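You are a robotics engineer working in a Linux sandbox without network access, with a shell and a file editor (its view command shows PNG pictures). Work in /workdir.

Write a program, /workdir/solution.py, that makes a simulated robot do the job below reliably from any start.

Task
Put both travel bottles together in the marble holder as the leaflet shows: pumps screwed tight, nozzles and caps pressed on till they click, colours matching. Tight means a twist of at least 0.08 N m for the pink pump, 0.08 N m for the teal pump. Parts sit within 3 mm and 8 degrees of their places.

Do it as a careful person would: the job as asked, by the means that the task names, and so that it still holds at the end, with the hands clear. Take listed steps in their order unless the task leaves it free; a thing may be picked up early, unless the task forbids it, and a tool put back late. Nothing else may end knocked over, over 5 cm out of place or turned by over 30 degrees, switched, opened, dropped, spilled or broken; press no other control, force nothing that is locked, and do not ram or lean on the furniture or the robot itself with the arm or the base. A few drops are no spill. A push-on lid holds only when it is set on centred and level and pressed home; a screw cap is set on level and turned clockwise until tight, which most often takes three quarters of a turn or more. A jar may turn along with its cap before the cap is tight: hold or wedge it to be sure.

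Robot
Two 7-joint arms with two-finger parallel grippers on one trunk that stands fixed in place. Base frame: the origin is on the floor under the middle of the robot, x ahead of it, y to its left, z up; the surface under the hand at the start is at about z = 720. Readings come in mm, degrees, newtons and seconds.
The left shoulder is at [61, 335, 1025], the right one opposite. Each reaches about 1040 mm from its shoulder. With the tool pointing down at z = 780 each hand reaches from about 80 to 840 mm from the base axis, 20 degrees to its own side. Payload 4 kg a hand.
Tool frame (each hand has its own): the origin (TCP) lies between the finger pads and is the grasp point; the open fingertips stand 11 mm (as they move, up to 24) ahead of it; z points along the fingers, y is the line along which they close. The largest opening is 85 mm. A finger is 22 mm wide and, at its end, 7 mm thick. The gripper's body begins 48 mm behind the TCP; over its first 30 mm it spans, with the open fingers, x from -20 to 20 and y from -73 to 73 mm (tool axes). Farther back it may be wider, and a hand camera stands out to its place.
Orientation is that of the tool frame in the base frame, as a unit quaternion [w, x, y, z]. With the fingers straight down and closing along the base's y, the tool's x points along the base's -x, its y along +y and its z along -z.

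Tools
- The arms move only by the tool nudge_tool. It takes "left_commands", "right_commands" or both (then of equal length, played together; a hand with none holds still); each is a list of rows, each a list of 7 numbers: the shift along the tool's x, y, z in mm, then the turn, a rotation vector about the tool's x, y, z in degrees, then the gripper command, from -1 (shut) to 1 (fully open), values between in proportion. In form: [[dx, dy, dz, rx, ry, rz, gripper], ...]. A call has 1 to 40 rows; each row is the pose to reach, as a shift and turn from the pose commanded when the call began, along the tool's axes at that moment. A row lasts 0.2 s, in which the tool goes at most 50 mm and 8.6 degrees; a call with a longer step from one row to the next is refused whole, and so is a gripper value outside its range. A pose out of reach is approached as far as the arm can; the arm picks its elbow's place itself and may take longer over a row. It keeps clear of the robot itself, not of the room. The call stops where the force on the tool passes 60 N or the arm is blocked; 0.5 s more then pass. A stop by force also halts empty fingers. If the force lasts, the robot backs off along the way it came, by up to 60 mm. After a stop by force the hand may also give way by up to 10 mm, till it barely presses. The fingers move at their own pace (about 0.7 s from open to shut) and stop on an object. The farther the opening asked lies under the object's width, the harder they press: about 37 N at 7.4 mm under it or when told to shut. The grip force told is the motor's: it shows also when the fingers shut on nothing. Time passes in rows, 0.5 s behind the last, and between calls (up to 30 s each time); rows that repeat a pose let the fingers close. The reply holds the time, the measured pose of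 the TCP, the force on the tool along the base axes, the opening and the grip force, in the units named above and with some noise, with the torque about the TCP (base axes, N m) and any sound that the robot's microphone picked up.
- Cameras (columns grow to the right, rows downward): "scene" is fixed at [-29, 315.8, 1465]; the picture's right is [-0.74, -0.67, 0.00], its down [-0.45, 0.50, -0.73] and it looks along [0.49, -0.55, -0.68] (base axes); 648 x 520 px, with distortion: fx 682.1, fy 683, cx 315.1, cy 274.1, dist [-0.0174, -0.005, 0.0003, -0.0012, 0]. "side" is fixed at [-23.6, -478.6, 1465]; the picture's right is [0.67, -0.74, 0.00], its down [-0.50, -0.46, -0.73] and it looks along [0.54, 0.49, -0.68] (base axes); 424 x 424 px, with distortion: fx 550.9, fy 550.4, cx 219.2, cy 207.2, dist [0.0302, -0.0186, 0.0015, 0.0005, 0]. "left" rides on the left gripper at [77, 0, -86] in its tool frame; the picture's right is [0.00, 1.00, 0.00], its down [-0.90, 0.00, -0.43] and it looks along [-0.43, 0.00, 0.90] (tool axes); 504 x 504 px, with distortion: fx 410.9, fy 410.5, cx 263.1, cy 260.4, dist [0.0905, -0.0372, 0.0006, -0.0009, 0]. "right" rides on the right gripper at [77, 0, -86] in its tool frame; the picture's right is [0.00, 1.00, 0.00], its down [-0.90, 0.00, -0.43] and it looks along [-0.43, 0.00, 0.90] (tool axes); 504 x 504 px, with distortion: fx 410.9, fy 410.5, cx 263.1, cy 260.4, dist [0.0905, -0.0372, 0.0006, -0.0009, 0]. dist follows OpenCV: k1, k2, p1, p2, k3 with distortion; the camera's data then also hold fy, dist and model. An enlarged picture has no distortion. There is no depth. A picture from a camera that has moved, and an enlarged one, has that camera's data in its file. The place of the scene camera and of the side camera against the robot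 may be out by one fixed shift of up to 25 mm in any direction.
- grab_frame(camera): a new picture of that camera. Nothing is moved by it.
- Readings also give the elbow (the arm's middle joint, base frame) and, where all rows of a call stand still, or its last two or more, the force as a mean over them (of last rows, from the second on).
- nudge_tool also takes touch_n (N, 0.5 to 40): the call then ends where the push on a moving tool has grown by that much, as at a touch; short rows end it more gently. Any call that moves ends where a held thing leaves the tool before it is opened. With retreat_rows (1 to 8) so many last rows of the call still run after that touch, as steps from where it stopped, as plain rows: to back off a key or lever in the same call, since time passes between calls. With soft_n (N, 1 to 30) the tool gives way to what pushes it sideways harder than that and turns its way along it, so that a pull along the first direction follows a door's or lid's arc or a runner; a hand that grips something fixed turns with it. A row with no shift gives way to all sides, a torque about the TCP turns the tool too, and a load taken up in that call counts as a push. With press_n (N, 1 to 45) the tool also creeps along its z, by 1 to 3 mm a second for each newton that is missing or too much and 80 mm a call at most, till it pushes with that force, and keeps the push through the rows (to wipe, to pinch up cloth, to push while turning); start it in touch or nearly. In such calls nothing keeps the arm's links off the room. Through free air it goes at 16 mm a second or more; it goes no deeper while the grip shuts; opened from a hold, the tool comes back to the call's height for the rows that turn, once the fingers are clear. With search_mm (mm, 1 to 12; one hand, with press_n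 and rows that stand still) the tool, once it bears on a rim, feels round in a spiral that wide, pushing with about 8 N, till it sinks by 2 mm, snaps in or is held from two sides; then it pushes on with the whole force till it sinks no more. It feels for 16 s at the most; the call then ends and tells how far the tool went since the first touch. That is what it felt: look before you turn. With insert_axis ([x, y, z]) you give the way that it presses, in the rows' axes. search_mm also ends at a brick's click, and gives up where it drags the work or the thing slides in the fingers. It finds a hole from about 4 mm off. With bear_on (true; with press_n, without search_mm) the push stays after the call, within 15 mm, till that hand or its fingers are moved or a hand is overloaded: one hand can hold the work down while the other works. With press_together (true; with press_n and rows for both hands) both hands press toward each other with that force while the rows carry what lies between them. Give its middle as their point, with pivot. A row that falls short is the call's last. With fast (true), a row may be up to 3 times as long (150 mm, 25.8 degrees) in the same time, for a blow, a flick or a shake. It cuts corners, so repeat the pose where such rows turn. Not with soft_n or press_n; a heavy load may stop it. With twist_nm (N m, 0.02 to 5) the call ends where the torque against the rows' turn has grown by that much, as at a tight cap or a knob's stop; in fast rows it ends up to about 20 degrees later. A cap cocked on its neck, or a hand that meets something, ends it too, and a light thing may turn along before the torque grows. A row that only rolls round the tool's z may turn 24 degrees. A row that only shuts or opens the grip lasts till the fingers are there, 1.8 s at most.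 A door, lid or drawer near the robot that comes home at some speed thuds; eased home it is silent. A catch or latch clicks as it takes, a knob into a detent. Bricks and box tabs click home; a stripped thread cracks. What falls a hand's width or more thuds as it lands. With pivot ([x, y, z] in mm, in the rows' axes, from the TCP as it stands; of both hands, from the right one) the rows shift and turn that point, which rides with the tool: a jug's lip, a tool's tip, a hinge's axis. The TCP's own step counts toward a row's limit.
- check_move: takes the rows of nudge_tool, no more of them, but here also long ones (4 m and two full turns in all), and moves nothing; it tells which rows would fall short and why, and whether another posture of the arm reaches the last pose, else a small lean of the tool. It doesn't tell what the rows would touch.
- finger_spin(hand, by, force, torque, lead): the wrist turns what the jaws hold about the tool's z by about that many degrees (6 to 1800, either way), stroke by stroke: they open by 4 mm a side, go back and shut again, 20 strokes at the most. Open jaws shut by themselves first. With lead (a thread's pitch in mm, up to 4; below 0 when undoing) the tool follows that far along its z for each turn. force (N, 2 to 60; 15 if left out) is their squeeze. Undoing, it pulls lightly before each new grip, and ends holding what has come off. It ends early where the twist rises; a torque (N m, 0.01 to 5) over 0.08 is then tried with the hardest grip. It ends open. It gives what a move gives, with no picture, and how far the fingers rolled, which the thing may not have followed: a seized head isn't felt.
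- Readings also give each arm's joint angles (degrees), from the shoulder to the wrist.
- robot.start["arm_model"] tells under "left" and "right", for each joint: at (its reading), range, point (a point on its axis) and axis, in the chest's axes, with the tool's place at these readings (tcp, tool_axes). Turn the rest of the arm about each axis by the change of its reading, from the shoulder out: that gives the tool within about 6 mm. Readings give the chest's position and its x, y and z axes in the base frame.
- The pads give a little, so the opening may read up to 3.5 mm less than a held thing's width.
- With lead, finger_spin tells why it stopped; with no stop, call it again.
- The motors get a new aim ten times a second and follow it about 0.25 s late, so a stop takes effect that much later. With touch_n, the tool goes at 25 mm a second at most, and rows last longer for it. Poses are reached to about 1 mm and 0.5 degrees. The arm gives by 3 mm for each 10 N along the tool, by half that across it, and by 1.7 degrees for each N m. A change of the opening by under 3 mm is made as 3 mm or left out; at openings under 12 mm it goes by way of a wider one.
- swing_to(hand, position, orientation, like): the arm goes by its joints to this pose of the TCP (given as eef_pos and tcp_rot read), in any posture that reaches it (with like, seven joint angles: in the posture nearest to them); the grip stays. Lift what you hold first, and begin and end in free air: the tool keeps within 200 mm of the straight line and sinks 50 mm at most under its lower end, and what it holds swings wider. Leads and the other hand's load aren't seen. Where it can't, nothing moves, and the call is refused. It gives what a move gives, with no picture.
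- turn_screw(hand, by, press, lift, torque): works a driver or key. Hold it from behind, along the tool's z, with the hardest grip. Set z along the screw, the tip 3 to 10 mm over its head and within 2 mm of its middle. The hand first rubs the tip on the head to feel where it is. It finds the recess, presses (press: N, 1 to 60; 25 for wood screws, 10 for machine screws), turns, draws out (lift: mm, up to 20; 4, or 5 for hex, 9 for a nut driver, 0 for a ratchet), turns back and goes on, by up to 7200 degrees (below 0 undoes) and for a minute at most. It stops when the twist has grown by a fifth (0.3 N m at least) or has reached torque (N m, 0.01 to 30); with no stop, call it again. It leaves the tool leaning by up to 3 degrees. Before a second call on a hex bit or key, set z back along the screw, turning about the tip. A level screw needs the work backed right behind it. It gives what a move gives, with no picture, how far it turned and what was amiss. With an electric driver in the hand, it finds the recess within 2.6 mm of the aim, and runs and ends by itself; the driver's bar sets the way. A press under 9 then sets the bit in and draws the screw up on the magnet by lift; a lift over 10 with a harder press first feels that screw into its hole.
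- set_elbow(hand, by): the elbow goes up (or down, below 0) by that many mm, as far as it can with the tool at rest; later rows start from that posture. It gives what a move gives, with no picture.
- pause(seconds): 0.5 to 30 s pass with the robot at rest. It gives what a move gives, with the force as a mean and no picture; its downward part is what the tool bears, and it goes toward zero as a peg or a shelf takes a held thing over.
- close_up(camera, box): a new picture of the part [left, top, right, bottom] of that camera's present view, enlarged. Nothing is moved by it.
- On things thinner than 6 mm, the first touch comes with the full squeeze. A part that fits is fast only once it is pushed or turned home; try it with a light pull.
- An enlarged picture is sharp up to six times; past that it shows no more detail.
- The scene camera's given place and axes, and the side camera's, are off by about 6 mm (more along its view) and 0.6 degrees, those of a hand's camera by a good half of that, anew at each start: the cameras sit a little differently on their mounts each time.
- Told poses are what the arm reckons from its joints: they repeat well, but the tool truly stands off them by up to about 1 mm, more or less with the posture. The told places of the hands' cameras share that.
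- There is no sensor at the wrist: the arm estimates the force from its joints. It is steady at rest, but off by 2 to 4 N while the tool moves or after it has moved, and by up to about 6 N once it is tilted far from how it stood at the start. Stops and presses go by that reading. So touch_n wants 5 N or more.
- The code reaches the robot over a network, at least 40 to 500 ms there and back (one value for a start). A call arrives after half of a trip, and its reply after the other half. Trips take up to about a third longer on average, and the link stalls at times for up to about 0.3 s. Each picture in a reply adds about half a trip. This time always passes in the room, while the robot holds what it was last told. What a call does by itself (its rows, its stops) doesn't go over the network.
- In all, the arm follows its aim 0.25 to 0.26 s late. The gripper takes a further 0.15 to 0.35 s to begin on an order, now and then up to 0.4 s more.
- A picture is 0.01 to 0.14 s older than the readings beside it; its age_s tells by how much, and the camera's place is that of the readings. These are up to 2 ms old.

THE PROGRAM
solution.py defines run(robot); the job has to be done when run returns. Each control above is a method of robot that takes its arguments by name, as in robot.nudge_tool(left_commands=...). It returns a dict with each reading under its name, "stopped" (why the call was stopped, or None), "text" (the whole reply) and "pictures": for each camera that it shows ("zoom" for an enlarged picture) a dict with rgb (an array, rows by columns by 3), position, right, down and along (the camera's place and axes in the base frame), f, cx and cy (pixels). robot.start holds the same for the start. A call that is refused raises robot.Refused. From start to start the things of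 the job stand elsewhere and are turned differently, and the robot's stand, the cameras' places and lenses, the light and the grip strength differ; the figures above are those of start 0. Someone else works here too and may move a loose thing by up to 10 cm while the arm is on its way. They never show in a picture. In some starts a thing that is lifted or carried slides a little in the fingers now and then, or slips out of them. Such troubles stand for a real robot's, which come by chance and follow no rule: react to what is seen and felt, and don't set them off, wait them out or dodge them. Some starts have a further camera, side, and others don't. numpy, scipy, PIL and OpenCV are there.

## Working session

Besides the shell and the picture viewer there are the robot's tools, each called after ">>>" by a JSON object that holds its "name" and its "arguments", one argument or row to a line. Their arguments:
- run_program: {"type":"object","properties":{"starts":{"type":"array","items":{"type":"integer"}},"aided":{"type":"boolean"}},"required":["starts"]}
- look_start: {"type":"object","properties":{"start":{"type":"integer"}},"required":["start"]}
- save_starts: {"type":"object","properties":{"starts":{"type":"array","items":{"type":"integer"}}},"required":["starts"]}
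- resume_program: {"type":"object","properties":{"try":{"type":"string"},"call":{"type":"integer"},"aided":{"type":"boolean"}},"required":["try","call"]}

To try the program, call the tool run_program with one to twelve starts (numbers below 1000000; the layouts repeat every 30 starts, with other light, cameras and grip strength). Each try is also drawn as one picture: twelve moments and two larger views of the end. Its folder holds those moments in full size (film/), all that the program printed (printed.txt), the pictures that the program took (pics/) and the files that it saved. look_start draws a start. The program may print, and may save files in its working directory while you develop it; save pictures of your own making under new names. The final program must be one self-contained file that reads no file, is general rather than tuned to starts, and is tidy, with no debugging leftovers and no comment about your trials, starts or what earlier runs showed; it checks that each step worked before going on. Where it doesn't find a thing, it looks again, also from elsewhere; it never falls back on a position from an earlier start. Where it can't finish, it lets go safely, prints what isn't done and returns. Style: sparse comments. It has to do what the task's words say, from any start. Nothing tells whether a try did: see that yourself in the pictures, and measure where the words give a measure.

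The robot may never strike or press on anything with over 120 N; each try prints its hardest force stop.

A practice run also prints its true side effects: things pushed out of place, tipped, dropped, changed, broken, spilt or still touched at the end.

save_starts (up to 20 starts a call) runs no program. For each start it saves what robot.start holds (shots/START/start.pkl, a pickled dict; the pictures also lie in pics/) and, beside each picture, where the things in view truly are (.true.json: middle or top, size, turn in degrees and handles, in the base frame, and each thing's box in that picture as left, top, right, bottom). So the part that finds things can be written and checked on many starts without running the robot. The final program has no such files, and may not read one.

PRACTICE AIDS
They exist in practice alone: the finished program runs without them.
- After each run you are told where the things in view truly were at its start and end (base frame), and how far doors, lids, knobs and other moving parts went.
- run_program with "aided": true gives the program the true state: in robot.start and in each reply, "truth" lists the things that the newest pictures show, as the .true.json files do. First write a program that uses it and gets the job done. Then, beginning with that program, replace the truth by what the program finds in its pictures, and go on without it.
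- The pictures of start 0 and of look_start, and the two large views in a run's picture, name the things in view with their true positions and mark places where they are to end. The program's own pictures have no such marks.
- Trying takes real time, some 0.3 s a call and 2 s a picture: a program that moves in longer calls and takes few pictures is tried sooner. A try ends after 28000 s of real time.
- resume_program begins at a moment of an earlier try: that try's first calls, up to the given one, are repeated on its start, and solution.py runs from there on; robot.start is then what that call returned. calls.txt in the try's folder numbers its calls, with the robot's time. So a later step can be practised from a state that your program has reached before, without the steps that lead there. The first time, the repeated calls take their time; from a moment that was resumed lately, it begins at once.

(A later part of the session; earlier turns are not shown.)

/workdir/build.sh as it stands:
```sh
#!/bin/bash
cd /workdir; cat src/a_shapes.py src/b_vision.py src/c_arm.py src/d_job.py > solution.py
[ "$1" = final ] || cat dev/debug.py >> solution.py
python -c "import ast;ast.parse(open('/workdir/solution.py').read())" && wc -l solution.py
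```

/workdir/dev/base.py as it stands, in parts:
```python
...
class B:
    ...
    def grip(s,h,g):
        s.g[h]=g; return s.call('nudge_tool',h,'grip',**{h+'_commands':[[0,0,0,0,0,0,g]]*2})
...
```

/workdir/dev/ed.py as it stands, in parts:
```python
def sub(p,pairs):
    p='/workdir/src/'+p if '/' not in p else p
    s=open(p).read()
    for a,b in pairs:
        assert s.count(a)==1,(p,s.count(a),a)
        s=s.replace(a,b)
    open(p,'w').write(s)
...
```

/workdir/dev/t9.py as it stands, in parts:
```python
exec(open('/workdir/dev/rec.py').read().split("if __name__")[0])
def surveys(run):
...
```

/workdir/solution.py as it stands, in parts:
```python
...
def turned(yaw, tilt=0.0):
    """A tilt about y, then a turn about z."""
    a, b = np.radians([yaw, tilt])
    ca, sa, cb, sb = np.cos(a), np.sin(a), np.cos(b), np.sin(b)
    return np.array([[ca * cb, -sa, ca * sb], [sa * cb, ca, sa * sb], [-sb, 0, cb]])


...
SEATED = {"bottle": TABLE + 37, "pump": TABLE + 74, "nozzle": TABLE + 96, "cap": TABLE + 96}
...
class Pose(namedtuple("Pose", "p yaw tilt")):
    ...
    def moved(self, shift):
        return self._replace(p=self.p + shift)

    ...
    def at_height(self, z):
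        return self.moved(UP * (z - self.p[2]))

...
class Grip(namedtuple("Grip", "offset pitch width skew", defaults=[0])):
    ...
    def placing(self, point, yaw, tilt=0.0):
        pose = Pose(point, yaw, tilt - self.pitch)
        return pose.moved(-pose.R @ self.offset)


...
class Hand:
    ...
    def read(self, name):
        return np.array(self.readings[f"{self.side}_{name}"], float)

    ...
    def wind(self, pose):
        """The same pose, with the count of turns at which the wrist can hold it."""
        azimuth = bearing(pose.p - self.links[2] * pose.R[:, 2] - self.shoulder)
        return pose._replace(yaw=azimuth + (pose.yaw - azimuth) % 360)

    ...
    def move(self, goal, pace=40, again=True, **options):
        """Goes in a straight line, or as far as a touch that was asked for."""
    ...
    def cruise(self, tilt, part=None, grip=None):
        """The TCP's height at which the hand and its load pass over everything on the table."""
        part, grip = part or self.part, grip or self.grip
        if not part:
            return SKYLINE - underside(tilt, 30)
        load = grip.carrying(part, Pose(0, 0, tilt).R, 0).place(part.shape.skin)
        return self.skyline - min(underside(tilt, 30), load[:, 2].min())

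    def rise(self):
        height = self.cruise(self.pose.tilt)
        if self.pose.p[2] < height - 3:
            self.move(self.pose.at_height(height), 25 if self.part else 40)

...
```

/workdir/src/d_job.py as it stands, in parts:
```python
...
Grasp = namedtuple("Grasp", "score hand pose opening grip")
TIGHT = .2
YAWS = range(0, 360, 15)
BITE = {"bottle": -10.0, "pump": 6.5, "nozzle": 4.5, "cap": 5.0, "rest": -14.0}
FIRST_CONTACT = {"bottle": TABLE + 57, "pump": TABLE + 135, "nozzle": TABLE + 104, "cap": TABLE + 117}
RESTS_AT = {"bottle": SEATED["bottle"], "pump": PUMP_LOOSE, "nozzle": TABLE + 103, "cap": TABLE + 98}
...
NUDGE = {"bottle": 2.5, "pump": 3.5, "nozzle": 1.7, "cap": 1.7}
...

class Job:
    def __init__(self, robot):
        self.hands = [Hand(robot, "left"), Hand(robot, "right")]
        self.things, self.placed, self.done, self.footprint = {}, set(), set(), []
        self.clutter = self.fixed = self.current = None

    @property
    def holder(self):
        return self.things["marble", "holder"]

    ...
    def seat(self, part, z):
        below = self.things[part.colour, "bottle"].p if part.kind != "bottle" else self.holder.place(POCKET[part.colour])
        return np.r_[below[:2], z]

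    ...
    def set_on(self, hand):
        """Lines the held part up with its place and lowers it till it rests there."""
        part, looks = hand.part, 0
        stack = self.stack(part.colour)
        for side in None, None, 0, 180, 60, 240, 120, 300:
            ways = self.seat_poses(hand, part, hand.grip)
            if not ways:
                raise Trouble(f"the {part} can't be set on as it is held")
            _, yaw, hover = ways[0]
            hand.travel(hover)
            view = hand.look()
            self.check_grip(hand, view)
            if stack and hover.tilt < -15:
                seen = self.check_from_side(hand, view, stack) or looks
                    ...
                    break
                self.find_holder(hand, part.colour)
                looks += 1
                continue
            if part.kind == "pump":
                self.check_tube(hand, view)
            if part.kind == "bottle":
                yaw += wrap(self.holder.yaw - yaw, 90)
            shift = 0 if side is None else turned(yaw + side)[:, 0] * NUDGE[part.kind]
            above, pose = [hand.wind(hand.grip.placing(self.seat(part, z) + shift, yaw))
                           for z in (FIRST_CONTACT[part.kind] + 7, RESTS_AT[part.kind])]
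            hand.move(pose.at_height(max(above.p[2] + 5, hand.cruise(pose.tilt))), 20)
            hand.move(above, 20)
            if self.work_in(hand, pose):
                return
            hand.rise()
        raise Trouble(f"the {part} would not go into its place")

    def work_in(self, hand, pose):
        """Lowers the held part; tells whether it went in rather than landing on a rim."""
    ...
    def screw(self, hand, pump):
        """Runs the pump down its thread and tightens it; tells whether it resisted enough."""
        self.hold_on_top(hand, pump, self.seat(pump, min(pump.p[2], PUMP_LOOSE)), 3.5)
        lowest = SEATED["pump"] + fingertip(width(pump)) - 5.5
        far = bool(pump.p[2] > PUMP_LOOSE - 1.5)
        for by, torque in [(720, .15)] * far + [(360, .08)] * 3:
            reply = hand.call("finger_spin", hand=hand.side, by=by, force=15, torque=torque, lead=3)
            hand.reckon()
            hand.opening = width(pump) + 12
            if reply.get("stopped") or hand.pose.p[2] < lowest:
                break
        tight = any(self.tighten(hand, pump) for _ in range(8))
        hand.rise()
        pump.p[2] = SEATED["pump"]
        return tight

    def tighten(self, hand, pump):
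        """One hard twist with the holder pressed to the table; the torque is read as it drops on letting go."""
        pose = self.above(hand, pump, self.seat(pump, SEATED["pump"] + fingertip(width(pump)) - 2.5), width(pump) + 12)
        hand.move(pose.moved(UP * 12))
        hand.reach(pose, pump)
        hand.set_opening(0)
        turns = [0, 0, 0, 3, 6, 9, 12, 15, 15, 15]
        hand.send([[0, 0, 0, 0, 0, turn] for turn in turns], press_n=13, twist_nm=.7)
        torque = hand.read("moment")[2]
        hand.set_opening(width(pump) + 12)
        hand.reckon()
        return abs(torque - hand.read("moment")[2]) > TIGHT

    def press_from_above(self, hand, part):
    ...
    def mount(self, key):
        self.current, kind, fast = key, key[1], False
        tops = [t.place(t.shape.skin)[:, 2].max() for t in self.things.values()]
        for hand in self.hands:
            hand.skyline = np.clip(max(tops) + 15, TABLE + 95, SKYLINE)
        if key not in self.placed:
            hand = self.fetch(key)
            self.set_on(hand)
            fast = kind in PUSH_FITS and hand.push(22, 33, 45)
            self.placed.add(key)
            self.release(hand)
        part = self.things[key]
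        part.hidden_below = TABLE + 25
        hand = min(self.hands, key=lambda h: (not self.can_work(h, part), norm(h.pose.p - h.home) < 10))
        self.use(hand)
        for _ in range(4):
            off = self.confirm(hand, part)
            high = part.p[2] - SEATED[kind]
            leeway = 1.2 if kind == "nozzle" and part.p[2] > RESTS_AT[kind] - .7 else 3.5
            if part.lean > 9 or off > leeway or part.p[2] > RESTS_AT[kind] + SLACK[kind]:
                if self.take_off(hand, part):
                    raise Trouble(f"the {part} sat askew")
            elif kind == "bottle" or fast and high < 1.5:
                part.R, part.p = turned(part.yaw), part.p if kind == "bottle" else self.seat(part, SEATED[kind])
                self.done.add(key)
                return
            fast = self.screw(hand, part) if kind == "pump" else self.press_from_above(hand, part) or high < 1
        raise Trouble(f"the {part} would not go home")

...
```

```bash
cd /workdir; sed -n 308,468p src/d_job.py; cat dev/scen2.py; cat dev/debug.py; cat dev/ed.py
```

```text
                fit(views, stack, [1.5, 1.5, 3, 3, 3], change, (3, 1.5, .7))
            seen = np.mean([agreement([v], part, stack[:-1], .6) for v in views])
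            results.append((seen, z, norm((part.p - self.seat(part, z))[:2]), part.R, part.p))
            if seen > .75:
                break
        if results and max(results)[0] > .5:
            _, _, off, part.R, part.p = max(results)
            return off

    def confirm(self, hand, part):
        """Inspects a part, from another side if need be; looks for it elsewhere if it isn't there."""
        key = part.colour, part.kind
        for _ in range(2):
            off = self.inspect(hand, part)
            if off is not None:
                return off
            hand.mishaps.append(hand.pose)
            self.find_holder(hand, part.colour)
        self.placed.discard(key)
        try:
            self.search(key, np.r_[part.p[:2], TABLE])
        except Trouble:
            self.placed.add(key)
            raise
        raise Trouble(f"the {part} was not in its place")

    def find_holder(self, hand, colour):
        views, found = self.look_round(hand, self.holder.p, 4)
        if not self.check_holder(views, colour) and ("marble", "holder") not in found:
            raise Trouble("the holder is not in sight")

    # ------------------------------------------------------------ planning

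    def obstacles(self, near, ignore):
        points = np.vstack([self.fixed] + [t.place(t.shape.skin) for key, t in self.things.items()
                                           if t not in ignore and not self.is_held(key)])
        return points[norm((points - near)[:, :2]) < 330]

    def seat(self, part, z):
        below = self.things[part.colour, "bottle"].p if part.kind != "bottle" else self.holder.place(POCKET[part.colour])
        return np.r_[below[:2], z]

    def grasps(self, part, hand, ways=usual_ways, ignore=()):
        points, found = self.obstacles(part.p, (part, *ignore)), []
        for yaw, tilt, grip in ways(part):
            pose = grip.placing(part.p, yaw, tilt + grip.pitch)
            ease = hand.ease(pose, pose.at_height(hand.cruise(tilt, part, grip)))
            for spare in (14, 8) if ease > 0 else ():
                room = clearance(pose, grip.width + spare, points)
                if room > 1:
                    cost = abs(tilt - 45) / 2 if part.lean > 45 else abs(tilt) * 1.5
                    cost += (14 - spare) + abs(hand.wind(pose).yaw - hand.pose.yaw) / 40
                    cost += 100 * (not hand.lens.calibrated) + 10 * (ways is odd_ways)
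                    found.append(Grasp(ease + 4 * min(room, 10) - cost, hand, pose, grip.width + spare, grip))
        return found

    def seat_poses(self, hand, part, grip):
        """The ways in which a part held like this can be set in its place, as (score, yaw, hover)."""
        if abs(grip.pitch) > (8 if part.kind in PUSH_FITS else 62):
            return []
        point = self.seat(part, RESTS_AT[part.kind])
        points, found = self.obstacles(point, (part, *self.stack(part.colour))), []
        target, angle = self.holder.p if part.kind == "bottle" else self.seat(part, TABLE + 62), 11
        if part.kind == "pump":
            x, _, z = grip.carrying(part, np.eye(3), 0).place(-UP * part.shape.foot) - CAMERA
            angle = np.degrees(np.arctan2(-x, z))
        for yaw in self.holder.yaw + np.arange(0, 360, 90 if part.kind == "bottle" else 15):
            pose = grip.placing(point, yaw)
            hover = pose.at_height(hand.cruise(pose.tilt, part, grip) + 8).sighting(target, angle)
            ease = hand.ease(pose, hover, pose.at_height(hover.p[2]))
            if ease > 0:
                room = min(clearance(p, width(part) + 14, points) for p in (pose, hover))
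                if room > 4:
                    turn = abs(hand.wind(pose).yaw - hand.pose.yaw)
                    found.append((ease + 2 * min(room, 15) - turn / 30, yaw, hover))
        return sorted(found, key=lambda s: -s[0])

    def can_work(self, hand, part):
        point = self.seat(part, TABLE + 150)
        return hand.ease(Pose(point, bearing(point - hand.shoulder) + 180, 0.0)) > 8

    def direct_grasp(self, part, hands=None):
        """The best grasp from which the part can go straight to its place, or be turned toward upright."""
        if part.toppled:
            options = [g for hand in hands or self.hands for g in self.grasps(part, hand) if g.pose.tilt >= 45]
            return max(options, key=lambda g: g.score, default=None)
        options = []
        for hand in hands or self.hands:
            seats = {}
            for grasp in self.grasps(part, hand) if self.can_work(hand, part) else ():
                if part.lying and grasp.grip.pitch < 0:
                    continue
                if grasp.grip.pitch not in seats:
                    seats[grasp.grip.pitch] = self.seat_poses(hand, part, grasp.grip)
                if seats[grasp.grip.pitch]:
                    idle = 10 * (norm(hand.pose.p - hand.home) < 10)
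                    options.append(grasp._replace(score=grasp.score + seats[grasp.grip.pitch][0][0] - idle))
        return max(options, key=lambda g: g.score, default=None)

    def loose_grasp(self, part, hands=None, ignore=()):
        options = [g for hand in hands or self.hands for ways in (usual_ways, odd_ways)
                   for g in self.grasps(part, hand, ways, ignore)]
        return max(options, key=lambda g: g.score, default=None)

    def free_place(self, hand, part, grip, tilt, onward=True):
        """A pose for putting a part down in the open, from where it can go on to its place."""
        points = self.obstacles(self.holder.p, (part,))
        hull = cv2.convexHull(np.float32(self.footprint))
        grid = np.mgrid[200:850:15, -400:400:15].reshape(2, -1).T.astype(float)
        inside = np.array([cv2.pointPolygonTest(hull, tuple(q), True) for q in grid])
        everything = np.vstack([self.fixed] + [t.place(t.shape.skin) for t in self.things.values() if t is not part])
        around = cKDTree(everything[:, :2])
        room = around.query(grid)[0]
        merit = np.minimum(room, 65) + np.minimum(inside, 40) - norm(grid - (hand.pose.p + self.holder.p)[:2] / 2) / 8
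        merit[(inside < -5) | (room < 30)] = -np.inf
        z = TABLE + (part.shape.radius if abs(tilt) == 90 else part.shape.foot)
        best, tried = None, []
        for i in np.argsort(-merit):
            if merit[i] == -np.inf or len(tried) > 40 or best and len(tried) > 5:
                break
            if any(norm(grid[i] - q) < 35 for q in tried):
                continue
            tried.append(grid[i])
            points = self.obstacles(np.r_[grid[i], z], (part,))
            onward_score = {}
            for yaw in range(0, 360, 30):
                there = part.at(turned(yaw + grip.skew, tilt), [*grid[i], z])
                pose = grip.placing(there.p, yaw, tilt)
                pose = pose.at_height(max(pose.p[2], TABLE + 1.5 - underside(pose.tilt, grip.width)))
                ease = hand.ease(pose, pose.at_height(hand.cruise(pose.tilt)))
                if (ease < 3 or clearance(pose, grip.width + 14, points) < 6
                        or around.query(there.place(part.shape.skin)[::5, :2])[0].min() < 10):
                    continue
                way = yaw if there.lying else yaw % 90 * (part.kind == "bottle")
                if way not in onward_score:
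                    grasp = self.direct_grasp(there) if onward else None
                    onward_score[way] = grasp.score if grasp else -200 * onward
                score = ease / 2 + merit[i] + onward_score[way] - abs(hand.wind(pose).yaw - hand.pose.yaw) / 30
                if onward_score[way] > -200 and (not best or score > best[0]):
                    best = score, pose
        if not best and onward:
            return self.free_place(hand, part, grip, tilt, False)
        if not best:
            raise Trouble(f"there is no free place for the {part}")
        return best[1]

    # ------------------------------------------------------------ handling

    def pick(self, part, grasp, choose):
        """Goes for a loose thing, looking again on the way; tells whether it could be taken as planned."""
        hand = grasp.hand
        above = grasp.pose.at_height(hand.cruise(grasp.pose.tilt))
        hand.travel(max((above.sighting(part.p, 20), above), key=lambda p: min(hand.ease(p), 5)))
        grasp = self.recheck(hand, part, False) and choose(part, [hand])
        if not grasp:
            return False
        hand.travel(grasp.pose.at_height(hand.cruise(grasp.pose.tilt)))
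        hand.set_opening(grasp.opening)
        hand.reach(grasp.pose.moved(UP * 35), part)
        if not self.recheck(hand, part, True):
            return False

_sp=Job.seat
_bias={}
_so=Job.set_on
def _set_on(self,hand):
    k=(hand.part.colour,hand.part.kind)
    if k not in _bias:
        a=np.random.default_rng(int(self.holder.p[0]*7)+len(_bias)).uniform(0,360)
        _bias[k]=turned(a)[:,0]*{'bottle':(3,4),'pump':(2,3),'nozzle':(1.5,2.2),'cap':(1.8,2.5)}[k[1]][k[0]=='teal']
        L('BIAS',F(_bias[k]))
        Job.seat=lambda s,p,z:_sp(s,p,z)+(_bias[k] if z in (FIRST_CONTACT[p.kind]+7,RESTS_AT[p.kind]) else 0)
    try: return _so(self,hand)
    finally: Job.seat=_sp
Job.set_on=_set_on


# ======== dev only
import pickle, functools, time, sys
_log=open('log.txt','w'); _rec=open('rec.pkl','wb'); _depth=[0]; _n=[0]; _truth={}
def L(*a):
    print(' '*_depth[0]+' '.join(str(x) for x in a),file=_log,flush=True)
def F(x):
    if isinstance(x,Thing): return f'<{x} {np.round(x.p,1).tolist()} y{x.yaw:.0f} l{x.lean:.1f}>'
    if isinstance(x,Hand): return x.side
    if isinstance(x,Pose): return f'P({np.round(x.p,1).tolist()},{x.yaw:.0f},{x.tilt:.0f})'
    if isinstance(x,Grip): return f'Grip({np.round(x.offset,1).tolist()},{x.pitch:.1f})'
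    if isinstance(x,Grasp): return f'G({x.score:.0f},{x.hand.side},{F(x.pose)},{x.opening:.0f})'
    if isinstance(x,View): return 'V'
    if isinstance(x,np.ndarray): return str(np.round(x,1).tolist())
    if isinstance(x,(float,np.floating)): return f'{x:.2f}'
    if isinstance(x,(list,tuple,set)): return '['+','.join(F(y) for y in x)+']'
    if callable(x): return ''
    return str(x)
def _wrap(cls,name,after=None):
    f=getattr(cls,name)
    @functools.wraps(f)
    def g(self,*a,**k):
        L(f'{name}',*[F(x) for x in a]); _depth[0]+=1
        try:
            r=f(self,*a,**k)
            ex=after(self,*a) if after else ''
            if r is not None or ex: L('->',F(r) if r is not None else '',ex)
            return r
        except Trouble as t:
            if not getattr(t,'seen',0): L('!!',t); t.seen=1
            raise
        finally: _depth[0]-=1
    setattr(cls,name,g)
for _name,_after in dict(survey=lambda s:' '.join(F(t) for t in s.things.values()),search=None,pick=lambda s,p,g,c:F(g.hand.grip),put_down=None,make_room=None,slide_rest=None,set_on=None,work_in=None,search_holder=None,screw=None,confirm=None,tighten=None,press_from_above=None,mount=None,take_off=None,recover=None,find_holder=None,update=None,
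    calibrate=lambda s,h:F(h.lens.error[:3])+str(np.round(h.lens.error[3:],2)),recheck=lambda s,h,p,z:F(p),check_holder=lambda s,v,c:F(s.holder)+F(s.stack(c)[:1]),
    check_grip=lambda s,h,v:F(h.grip),check_tube=lambda s,h,v:F(h.grip),check_from_side=lambda s,h,v,k:F(k[0]),inspect=lambda s,h,p:F(p)).items():
    if hasattr(Job,_name): _wrap(Job,_name,_after)
_agree=agreement
def agreement(views,thing,*a,**k):
    r=_agree(views,thing,*a,**k); _pend.append(f'{thing.colour[0]}{thing.kind[:3]}:{r:.2f}'.replace('0.','.')); return r
_pend=[]
_L=L
def L(*a):
    if _pend: a=a+('| agree',*_pend); _pend.clear()
    _L(*a)
class _Robot:
    def __init__(s,r): s.r=r; s.start=r.start; s.Refused=r.Refused; s.dump('start',{},r.start)
    def dump(s,name,k,r):
        pickle.dump((name,k,{a:b for a,b in r.items() if a!='text'}),_rec); _rec.flush()
    def __getattr__(s,name):
        def f(**k):
            r=getattr(s.r,name)(**k); _n[0]+=1; s.dump(name,k,r)
            h=k.get('hand') or k.get('camera') or ('left' if 'left_commands' in k else 'right')
            ex={a:str(b)[:110] for a,b in r.items() if b is not None and not a.startswith(('left_','right_','chest','text','truth','pictures','right joints','left joints','stopped in')) and a!='t'}
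            o={a:b for a,b in k.items() if 'commands' not in a and a not in('hand','camera')}
            if name in('grab_frame','close_up'): _L(f'. #{_n[0]} pic')
            else: _L(f'. #{_n[0]}',name if name!='nudge_tool' else '',h[0],o or '',r.get('t'),r.get(h+'_eef_pos'),'F',r.get(h+'_force'),'Mz',r.get(h+'_moment')[2],'w',r.get(h+'_grip_width'),'J',[round(x) for x in r.get(h+'_joint angles')],ex or '')
            return r
        return f
def run(robot):
    t=time.time(); job=Job(_Robot(robot)); job.run(); L('end',f'{time.time()-t:.0f}s')
def sub(p,pairs):
    p='/workdir/src/'+p if '/' not in p else p
    s=open(p).read()
    for a,b in pairs:
        assert s.count(a)==1,(p,s.count(a),a)
        s=s.replace(a,b)
    open(p,'w').write(s)
def method(p,name,new):
    import re
    p='/workdir/src/'+p; s=open(p).read()
    m=re.search(r'^( *)def '+name+r'\(.*?(?=\n\n+(?:\1)?[^\s]|\Z)',s,re.S|re.M)
    assert m and len(re.findall(r'def '+name+r'\(',s))==1,name
    s=s[:m.start()]+new.strip('\n')+s[m.end():]
    open(p,'w').write(s if s.endswith('\n') else s+'\n')
```

```bash
cd /workdir; sed -n 280,310p src/d_job.py; cat src/a_shapes.py; cat dev/sum.py dev/sh.sh dev/lg.sh; ls runs | tail
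```

```text
        hand.set_opening(OPEN)
        top, points = np.r_[part.p[:2], TABLE + 75], self.obstacles(part.p, ())
        options = []
        for yaw in YAWS:
            pose = Pose(UP * hand.cruise(0), yaw, 0.0).sighting(top, 40)
            poses = [pose.moved(pose.R[:, 1] * side) for side in (-25, 25)]
            options.append((min(hand.ease(*poses), 3 * min(clearance(p, OPEN, points) for p in poses) - 30)
                            - abs(wrap(yaw - self.holder.yaw + 90, 180)) / 6
                            - abs(hand.wind(pose).yaw - hand.pose.yaw) / 25, yaw, poses))
        views = []
        for pose in max(options)[2]:
            hand.travel(pose)
            views.append(hand.look(top - UP * 5, 130))
        return views

    def inspect(self, hand, part):
        """Measures the newest part in the holder; gives how far it is off its axis, or None if it isn't seen."""
        views, stack, results = self.side_views(hand, part), self.stack(part.colour), []
        for z in sorted({RESTS_AT[part.kind], SEATED[part.kind]}, key=lambda z: abs(z - part.p[2])):
            part.R, part.p = turned(part.yaw), self.seat(part, z)
            if not self.check_holder(views, part.colour):
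                continue
            R, p = part.R, part.p

            def change(x):
                part.R, part.p = spin([x[3], x[4], 0]) @ R, p + x[:3]

            if part is not stack[0]:
                fit(views, stack, [1.5, 1.5, 3, 3, 3], change, (3, 1.5, .7))
            seen = np.mean([agreement([v], part, stack[:-1], .6) for v in views])
            results.append((seen, z, norm((part.p - self.seat(part, z))[:2]), part.R, part.p))
"""Puts the two travel bottles together in the marble holder. Lengths in mm, angles in degrees."""
from collections import namedtuple
from copy import copy
from functools import cached_property

import cv2
import numpy as np
from scipy.ndimage import gaussian_filter1d, map_coordinates
from scipy.optimize import least_squares
from scipy.spatial import cKDTree
from scipy.spatial.transform import Rotation

TABLE = 720.0
UP, LEVEL = np.array([0.0, 0.0, 1.0]), np.array([1.0, 1.0, 0.0])
COLOURS = ("pink", "teal")


class Trouble(Exception):
    """A step did not work; it may be tried again."""


def spin(vector):
    return Rotation.from_rotvec(vector, degrees=True).as_matrix()


def rotvec(R):
    return Rotation.from_matrix(R).as_rotvec(degrees=True)


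def turned(yaw, tilt=0.0):
    """A tilt about y, then a turn about z."""
    a, b = np.radians([yaw, tilt])
    ca, sa, cb, sb = np.cos(a), np.sin(a), np.cos(b), np.sin(b)
    return np.array([[ca * cb, -sa, ca * sb], [sa * cb, ca, sa * sb], [-sb, 0, cb]])


def bearing(v):
    return np.degrees(np.arctan2(v[1], v[0]))


def wrap(angle, period=360):
    return (angle + period / 2) % period - period / 2


def norm(v):
    return np.linalg.norm(v, axis=-1)


def unit(v):
    return v / (norm(v)[..., None] + 1e-12)


# ---------------------------------------------------------------- shapes

def cylinder(r, low, high, bevel=0.0):
    a = np.linspace(0, 2 * np.pi, 48, endpoint=False)
    rings = [(r, low), (r, high - bevel)] + [(r - .3 * bevel, high - .3 * bevel), (r - bevel, high)] * (bevel > 0)
    return np.vstack([np.c_[s * np.cos(a), s * np.sin(a), np.full(48, z)] for s, z in rings])


def block(a, b, low, high, corner=0.0):
    points = np.array([[i * (a - corner), j * (b - corner), z]
                       for i in (1, -1) for j in (1, -1) for z in (low + corner, high - corner)])
    if corner:
        around = unit(np.mgrid[-1:2, -1:2, -1:2].reshape(3, -1).T.astype(float))
        points = (points[:, None] + corner * around).reshape(-1, 3)
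    return points


def skin(a, b, low, high, round_=False):
    """Points on the surface of a block or a cylinder, for collision checks."""
    axes = [np.linspace(lo, hi, int((hi - lo) / 4) + 2) for lo, hi in ((-a, a), (-b, b), (low, high))]
    P = np.stack(np.meshgrid(*axes), -1).reshape(-1, 3)
    P = P[(abs(P[:, 0]) == a) | (abs(P[:, 1]) == b) | (P[:, 2] == low) | (P[:, 2] == high)]
    if round_:
        P[:, :2] = unit(P[:, :2]) * abs(P[:, :2]).max(1)[:, None]
    return P


# solids: the coloured convex pieces; foot and radius: height of the origin standing and lying;
# standing and lying: the turns about the vertical that look different
Kind = namedtuple("Kind", "solids skin foot radius standing lying")
KINDS = {
    "bottle": Kind([block(17, 17, -29, 29, 3), cylinder(8.6, 29, 41, 1.5)],
                   np.vstack([skin(17, 17, -29, 29), skin(9, 9, 29, 41, True)]),
                   29, 17, range(0, 90, 15), range(0, 360, 20)),
    "pump": Kind([cylinder(13.45, -8.35, 8.35)],
                 np.vstack([skin(13.5, 13.5, -8.4, 8.4, True), skin(10, 10, 8.4, 14.6, True),
                            skin(2.2, 2.2, -56.5, 22.5, True)]),
                 56.5, 13.45, (), range(0, 180, 10)),
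    "nozzle": Kind([cylinder(7.9, -7.5, 7.5, 1)], skin(8, 8, -7.5, 7.5, True), 7.5, 7.9, (0,), range(0, 180, 15)),
    "cap": Kind([cylinder(13.45, -13.25, 13.25, 1.3)], skin(13.5, 13.5, -13.25, 13.25, True),
                13.25, 13.45, (0,), range(0, 180, 15)),
    "label": Kind([block(20, 4.5, 0, 0)], None, 27.2, 0, range(0, 180, 10), ()),
    "holder": Kind([], skin(72, 34, -27.2, 0), 27.2, 34, (), ()),
    "rest": Kind([block(50, 24, -29, 29, 1)], skin(50, 24, -29, 29), 29, 24, range(0, 180, 10), ()),
}
PARTS = ("bottle", "pump", "nozzle", "cap")
PUSH_FITS = ("nozzle", "cap")
FERRULE = cylinder(10, 8.35, 14.6)
TUBE = np.outer(np.arange(24, 56, 3), -UP)
END_RINGS = {"cap": (3, 6, 8, 12), "nozzle": (.5, 1, 1.5, 5)}
POCKET = {"pink": np.array([-40.0, 0, 0]), "teal": np.array([40.0, 0, 0])}
LABEL = np.array([0.0, -26, 0])
SEATED = {"bottle": TABLE + 37, "pump": TABLE + 74, "nozzle": TABLE + 96, "cap": TABLE + 96}
PUMP_LOOSE = TABLE + 82


class Thing:
    def __init__(self, colour, kind, R, p):
        self.colour, self.kind, self.shape = colour, kind, KINDS[kind]
        self.R, self.p = np.array(R, float), np.array(p, float)
        self.hidden_below = -np.inf

    def __str__(self):
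        return f"{self.colour} {self.kind}"

    def at(self, R, p):
        return Thing(self.colour, self.kind, R, p)

    def place(self, points):
        return points @ self.R.T + self.p

    def solids(self):
        if self.kind == "holder":
            return [(c, self.place(KINDS["label"].solids[0] + POCKET[c] + LABEL)) for c in COLOURS]
        solids = [(self.colour, s) for s in self.shape.solids] + [("wood", FERRULE)] * (self.kind == "pump")
        return [(c, np.maximum(self.place(s), [-np.inf, -np.inf, self.hidden_below])) for c, s in solids]

    @property
    def lying(self):
        return abs(self.R[2, 2]) < .5

    @property
    def height(self):
        """Of the origin, over what the thing rests on."""
        return self.shape.radius if self.lying else self.shape.foot

    @property
    def toppled(self):
        return self.kind != "pump" and self.lean > 45

    @property
    def yaw(self):
        return bearing(self.R[:, 2 if self.lying else 0])

    @property
    def lean(self):
        return np.degrees(np.arccos(np.clip(self.R[2, 2], -1, 1)))


def poses_of(things):
    return [(t, t.R, t.p) for t in things]


def restore(poses):
    for thing, R, p in poses:
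        thing.R, thing.p = R, p


import sys,re,glob
for pat in sys.argv[1:]:
  for d in sorted(glob.glob(f'/workdir/runs/{pat}')):
    out=[]; lines=open(d+'/log.txt').read().split('\n'); cur=''
    for j,l in enumerate(lines):
        s=l.strip()
        if s.startswith('mount'): m=re.search(r'\[(\w)\w+, ?(\w{3})',s); out.append(f' | {m[1]}{m[2]}:')
        elif s.startswith('pick'): out.append('P')
        elif s.startswith('put_down'): out.append('d')
        elif s.startswith('make_room'): out.append('R')
        elif s.startswith('search'): out.append('?')
        elif s.startswith('survey') and out: out.append('SURVEY')
        elif s.startswith('find_holder'): out.append('h')
        elif s.startswith('check_grip'):
            a=re.findall(r':(\d?\.\d+)',lines[j+1]); out.append('g'+''.join(a))
        elif s.startswith('inspect'): out.append('i')
        elif s.startswith('take_off'): out.append('OFF')
        elif s.startswith('press_from_above'): out.append('A')
        elif s.startswith('!!'): out.append(f'[{s[3:60]}]')
        elif 'finger_spin' in s: out.append('s'+re.search(r"rolled': '(\d+)",s)[1]+('!' if "'stopped'" in s else '')+' ')
        elif 'twist_nm' in s:
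            a=float(re.search(r'Mz (\S+)',s)[1]); b=float(re.search(r'Mz (\S+)',lines[j+1])[1]); out.append(f't{abs(a-b):.2f}'+('!' if "'stopped'" in s else ''))
        elif 'press_n' in s and 'heard' in s: out.append(' '+re.search(r"heard': '(\w+)",s)[1]+re.search(r"press_n': (\d+)",s)[1])
        elif 'heard' in s: out.append('<'+re.search(r"heard': '(\w+)",s)[1]+'>')
    print(d.split('/')[-1],''.join(out),lines[-2][:20])
#!/bin/bash
# sh.sh run 'colour,kind' from to : condensed log of a step
f=/workdir/runs/$1/log.txt; n=$(grep -n "mount \[$2\]" $f | head -1 | cut -d: -f1)
sed -n "$((n+$3)),$((n+$4))p" $f | grep -v " pic$" | sed "s/, /,/g; s/stopped in row/row/; s/the force on the tool changed by as much as was asked/TOUCH/; s/J \[[^]]*\]//; s/,'insert_axis': \[[^]]*\]//; s/<marble holder/<H/; s/ | agree mhol.*//" | grep -v "^ *\. #[0-9]*  [lr]  \|check_holder\|recheck\|set_elbow" | cut -c1-${5:-190}
#!/bin/bash
# lg.sh run [from-call] [lines]  : log without plain moves
f=/workdir/runs/$1/log.txt
if [ -n "$2" ]; then awk -v n="#$2" 'found||$2==n{found=1;print}' $f | grep -v " pic$" | head -${3:-60} | sed 's/, /,/g; s/stopped in row/row/; s/the force on the tool changed by as much as was asked/TOUCH/' | cut -c1-${4:-200}
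else grep -v "^ *\. " $f | sed 's/, /,/g' | cut -c1-170; fi
022_start8
023_start19
023_start22
023_start24
023_start5
024_start22
025_start19
025_start22
025_start24
025_start5
```

```bash
cd /workdir; python dev/sum.py '025*'; dev/sh.sh 025_start22 pink,nozzle 0 150 170
```

```text
025_start19  | pbot:Pg.74g.76g.76g.73g.73i | tbot:Pg.69g.65g.58g.67g.58g.60g.52g.60i | ppum:Pg.73is720 s151! t0.43i | tpum:P?PdPg.79is720 s147! t0.47i | pnoz:Pg.57 snap33i | tnoz:P?Pg.84g.89g.75 snap22i | pcap:Pg.69g.70g.68 snap33i | tcap:Pg.50g.51g.50g.57g.60g.57g.61g.60[the teal cap would not go into its place]d | tcap:Pg.62 snap22i end 845s
025_start22  | pbot:Pg.80g.79g.77i | tbot:Pg.71g.69g.71g.69g.57g.70g.68g.66[the teal bottle would not go into its place]d | tbot:Pg.61i | ppum:PPdP?Pg.67is720 s151! t0.25i | tpum:Pg.62is720 s151! t0.44i | pnoz:Pg.73g.81g.86g.81<thud><thud>ihih?SURVEY?[the pink nozzle is not in sight] | pnoz:ihih?SURVEY?[the pink nozzle is not in sight] | pnoz:ihih?SURVEY?[the pink nozzle is not in sight] | pnoz:ihih?SURVEY?[the pink nozzle is not in sight] | pnoz:ihih?SURVEY?[the pink nozzle is not in sight] | pnoz:ihih?SURVEY?[the pink nozzle is not in sight] | pnoz:ihih?SURVEY?[the pink nozzle is not in sight] | tnoz:Pg.90g.94 snap33i | tcap:Pg.73g.69 snap22i end 1330s
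025_start24  | pbot:Pg.67i | tbot:Pg.67g.68g.65g.64g.66g.67i | ppum:PdPg.73is720 s152! t0.10t0.45i | tpum:PdPg.55is720 s166! t0.10t0.36i | pnoz:Pg.79 snap33i | tnoz:Pg.68g.71g.79 snap22iAiAi | pcap:PdPg.65 snap22i | tcap:PdPg.75g.74g.71g.74 snap22i end 861s
025_start5  | pbot:Pg.79i | tbot:Pg.68g.69g.65g.67i | ppum:Pg.63is720 s167! t0.20t0.32i | tpum:RPPdPg.70hg.70is720 s162! t0.21i | pnoz:Pg.65g.76g.62 snap33i | tnoz:Pg.79 snap22i | pcap:Pg.53g.49 snap22i | tcap:Pg.76g.74g.76g.76g.76 snap22i end 693s
mount [pink,nozzle]
 pick <pink nozzle [526.8,75.9,727.5] y1 l0.0> G(119,right,P([526.8,75.9,747.3],166,0),30) 
   -> True <pink nozzle [526.3,76.3,727.5] y1 l0.0> | agree pnoz:1.00
  . #326  r {'touch_n': 8} 741.9 [526.3,76.1,781.7] F [0.6,1.7,3.5] Mz 0.05 w 30.0  
   -> True <pink nozzle [526.1,75.8,727.5] y-2 l0.0> | agree pnoz:1.00
  . #329  r {'touch_n': 8} 745.9 [526.4,75.5,747.4] F [0.9,4.4,2.2] Mz -0.03 w 30.0  
  -> True Grip([-0.3,-0.0,20.0],0.0)
 BIAS [-0.1,1.5,-0.0]
 set_on right
  check_grip right V
   ->  Grip([-0.3,0.0,20.1],0.0) | agree pnoz:.73
   -> True <H [460.2,70.6,747.2] y-95 l0.0>[<pink bottle [464.0,110.9,757.0] y84 l0.0>]
  work_in right P([464.2,112.3,843.1],160,-0)
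   . #336  r {'touch_n': 7} 756.8 [464.7,112.4,844.1] F [-0.6,-0.2,4.2] Mz -0.21 w 15.8  {'stopped': 'row 4 (right hand): TOUCH; the commanded pose now l'}
   . #338  r {'press_n': 17} 759.8 [464.9,112.6,843.9] F [-0.8,-0.3,17.0] Mz -0.12 w 15.8  
   . #339  r {'press_n': 4} 761.4 [464.8,112.3,844.1] F [-0.2,0.6,4.2] Mz -0.06 w 15.8  
   -> False 
  check_grip right V
   ->  Grip([-0.3,-0.3,20.1],0.0) | agree pnoz:.81
   -> True <H [460.2,71.0,747.2] y-95 l0.0>[<pink bottle [464.2,111.3,757.0] y85 l0.0>]
  work_in right P([464.3,112.4,843.1],160,-0)
   . #345  r {'touch_n': 7} 768.6 [464.4,112.9,844.0] F [-0.6,1.1,6.6] Mz 0.07 w 15.8  
   . #346  r {'press_n': 17} 770.2 [464.5,112.8,843.8] F [-0.8,0.1,17.4] Mz 0.0 w 15.8  
   . #347  r {'press_n': 4} 771.8 [464.6,112.4,844.0] F [0.3,2.3,4.3] Mz -0.01 w 15.8  
   -> False 
  check_grip right V
   ->  Grip([-0.3,-0.5,20.3],0.0) | agree pnoz:.86
   -> True <H [458.7,71.8,747.2] y-92 l0.0>[<pink bottle [460.3,112.4,757.0] y87 l0.0>]
  work_in right P([458.7,114.0,843.3],160,-0)
   . #353  r {'touch_n': 7} 779.1 [459.9,115.3,846.6] F [0.8,1.1,8.5] Mz 0.01 w 15.8  
   -> False 
  check_grip right V
   ->  Grip([-0.3,-0.3,20.4],0.0) | agree pnoz:.81
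   -> True <H [457.6,71.2,747.2] y-92 l0.0>[<pink bottle [458.3,111.8,757.0] y88 l0.0>]
  work_in right P([460.0,112.4,843.4],163,-0)
   . #360  r {'touch_n': 7} 787.3 [460.9,113.2,846.0] F [0.7,0.8,8.7] Mz -0.03 w 15.8  
   . #361  r {'press_n': 17} 788.9 [462.0,113.8,844.0] F [1.9,0.9,16.5] Mz 0.01 w 15.8  
   . #362  r {'press_n': 4} 790.5 [461.1,112.8,844.0] F [3.0,2.4,4.3] Mz 0.02 w 15.8  
   -> True 
 . #363  r {'press_n': 22} 792.1 [462.7,113.8,842.9] F [4.0,0.7,20.6] Mz 0.0 w 15.8  
 . #364  r {'press_n': 33} 793.7 [464.0,114.1,839.8] F [7.3,0.7,30.7] Mz -0.03 w 15.8  
 . #365  r {'press_n': 45} 795.3 [464.9,111.2,834.2] F [8.7,-5.3,43.1] Mz 0.11 w 15.5  
 . #366  r {'press_n': 4} 796.9 [461.9,111.6,835.7] F [2.9,0.9,6.1] Mz -0.01 w 15.5  
 confirm right <pink nozzle [461.8,111.9,815.3] y162 l0.3>
  inspect right <pink nozzle [461.8,111.9,815.3] y162 l0.3>
    -> True <H [459.9,70.7,747.2] y-96 l0.0>[<pink bottle [463.6,111.2,757.0] y85 l0.0>]
    -> True <H [459.8,70.6,747.2] y-96 l0.0>[<pink bottle [463.6,111.2,757.0] y85 l0.0>]
   ->  <pink nozzle [463.6,111.2,823.0] y159 l0.0> | agree pnoz:.00 pnoz:.00
  find_holder right pink
   update [V,V,V,V] 4
    -> [[teal,cap],[teal,nozzle]] 
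    -> True <H [460.2,71.2,747.2] y-95 l0.0>[<pink bottle [463.6,111.5,757.0] y85 l0.0>]
  inspect right <pink nozzle [463.6,111.5,823.0] y159 l0.0>
    -> True <H [460.6,71.3,747.2] y-95 l0.0>[<pink bottle [463.6,111.6,757.0] y85 l0.0>]
    -> True <H [460.7,71.3,747.2] y-95 l0.0>[<pink bottle [463.6,111.6,757.0] y85 l0.0>]
   ->  <pink nozzle [463.6,111.6,816.0] y159 l0.0> | agree pnoz:.00 pnoz:.00
  find_holder right pink
   update [V,V,V,V] 4
    -> [[teal,cap],[teal,nozzle]] 
    -> True <H [460.3,71.3,747.2] y-95 l0.0>[<pink bottle [463.6,111.5,757.0] y85 l0.0>]
  search [pink,nozzle] [463.6,111.5,720.0]
   . #397 swing_to r {'position': [300.0,-480.0,1080.0],'like': [np.float64(-30.886881090898594),0,0,100,0,80,0],'orientation': [0.0,0.9638937876717978,-0.266286999471839
   update [V,V,V,V] 4
    -> [[teal,nozzle]] 
   survey
```

```bash
cd /workdir; cat > /tmp/e1.py <<'EOF'
import sys; sys.path.insert(0,'/workdir/dev')
from ed import *
sub('d_job.py',[
("""TIGHT = .2
""","""TORQUE_NOISE, TIGHT = .16, .35
"""),
("""class Job:
""",'''def nudges(kind, yaw, attempt):
    """The sideways shifts at which a part is offered to its place, one after the other."""
    if kind == "pump":
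        return [turned(yaw)[:, 0] * NUDGE[kind] * (0, 0, 1, -1)[attempt % 4]]
    ring = [turned(yaw + 30 * attempt + side)[:, 0] for side in (0, 180, 60, 240, 120, 300)]
    return [np.zeros(3)] + [side * NUDGE[kind] * (1, 1.5)[attempt % 2] for side in ring]


class Job:
'''),
("""        for side in None, None, 0, 180, 60, 240, 120, 300:
""","""        for attempt in range(5):
"""),
("""            shift = 0 if side is None else turned(yaw + side)[:, 0] * NUDGE[part.kind]
            above, pose = [hand.wind(hand.grip.placing(self.seat(part, z) + shift, yaw))
                           for z in (FIRST_CONTACT[part.kind] + 7, RESTS_AT[part.kind])]
            hand.move(pose.at_height(max(above.p[2] + 5, hand.cruise(pose.tilt))), 20)
            hand.move(above, 20)
            if self.work_in(hand, pose):
                return
            hand.rise()
""","""            pose = hand.wind(hand.grip.placing(self.seat(part, RESTS_AT[part.kind]), yaw))
            height = pose.p[2] + FIRST_CONTACT[part.kind] - RESTS_AT[part.kind] + 7
            hand.move(pose.at_height(max(height + 5, hand.cruise(pose.tilt))), 20)
            for shift in nudges(part.kind, yaw, attempt - looks):
                hand.move(pose.moved(shift).at_height(height), 20)
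                if self.work_in(hand, pose.moved(shift)):
                    return
                height = hand.touched[2] + 5
                hand.move(hand.pose.at_height(height), 5)
            hand.rise()
"""),
("""        tight = any(self.tighten(hand, pump) for _ in range(8))
        hand.rise()
        pump.p[2] = SEATED["pump"]
        return tight
""","""        felt = 0
        for _ in range(8):
            torque = self.tighten(hand, pump)
            felt += torque * (torque > TORQUE_NOISE)
            if felt > TIGHT:
                break
        hand.rise()
        pump.p[2] = SEATED["pump"]
        return felt > TIGHT
"""),
("""        return abs(torque - hand.read("moment")[2]) > TIGHT
""","""        return abs(torque - hand.read("moment")[2])
"""),
("fast and high < 1.5:","fast and high < 2.5:"),
])
EOF
python /tmp/e1.py && sed -i 's/if z in (FIRST_CONTACT\[p.kind\]+7,RESTS_AT\[p.kind\]) else 0/if z==RESTS_AT[p.kind] and sys._getframe(1).f_code.co_name=="set_on" else 0/' dev/scen2.py && cat dev/scen2.py && ./build.sh && cat dev/scen2.py >> solution.py && grep -n "nudges\|TORQUE_NOISE" solution.py
```

```text
_sp=Job.seat
_bias={}
_so=Job.set_on
def _set_on(self,hand):
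    k=(hand.part.colour,hand.part.kind)
    if k not in _bias:
        a=np.random.default_rng(int(self.holder.p[0]*7)+len(_bias)).uniform(0,360)
        _bias[k]=turned(a)[:,0]*{'bottle':(3,4),'pump':(2,3),'nozzle':(1.5,2.2),'cap':(1.8,2.5)}[k[1]][k[0]=='teal']
        L('BIAS',F(_bias[k]))
        Job.seat=lambda s,p,z:_sp(s,p,z)+(_bias[k] if z==RESTS_AT[p.kind] and sys._getframe(1).f_code.co_name=="set_on" else 0)
    try: return _so(self,hand)
    finally: Job.seat=_sp
Job.set_on=_set_on
1695 solution.py
855:TORQUE_NOISE, TIGHT = .16, .35
904:def nudges(kind, yaw, attempt):
1450:            for shift in nudges(part.kind, yaw, attempt - looks):
1497:            felt += torque * (torque > TORQUE_NOISE)
```

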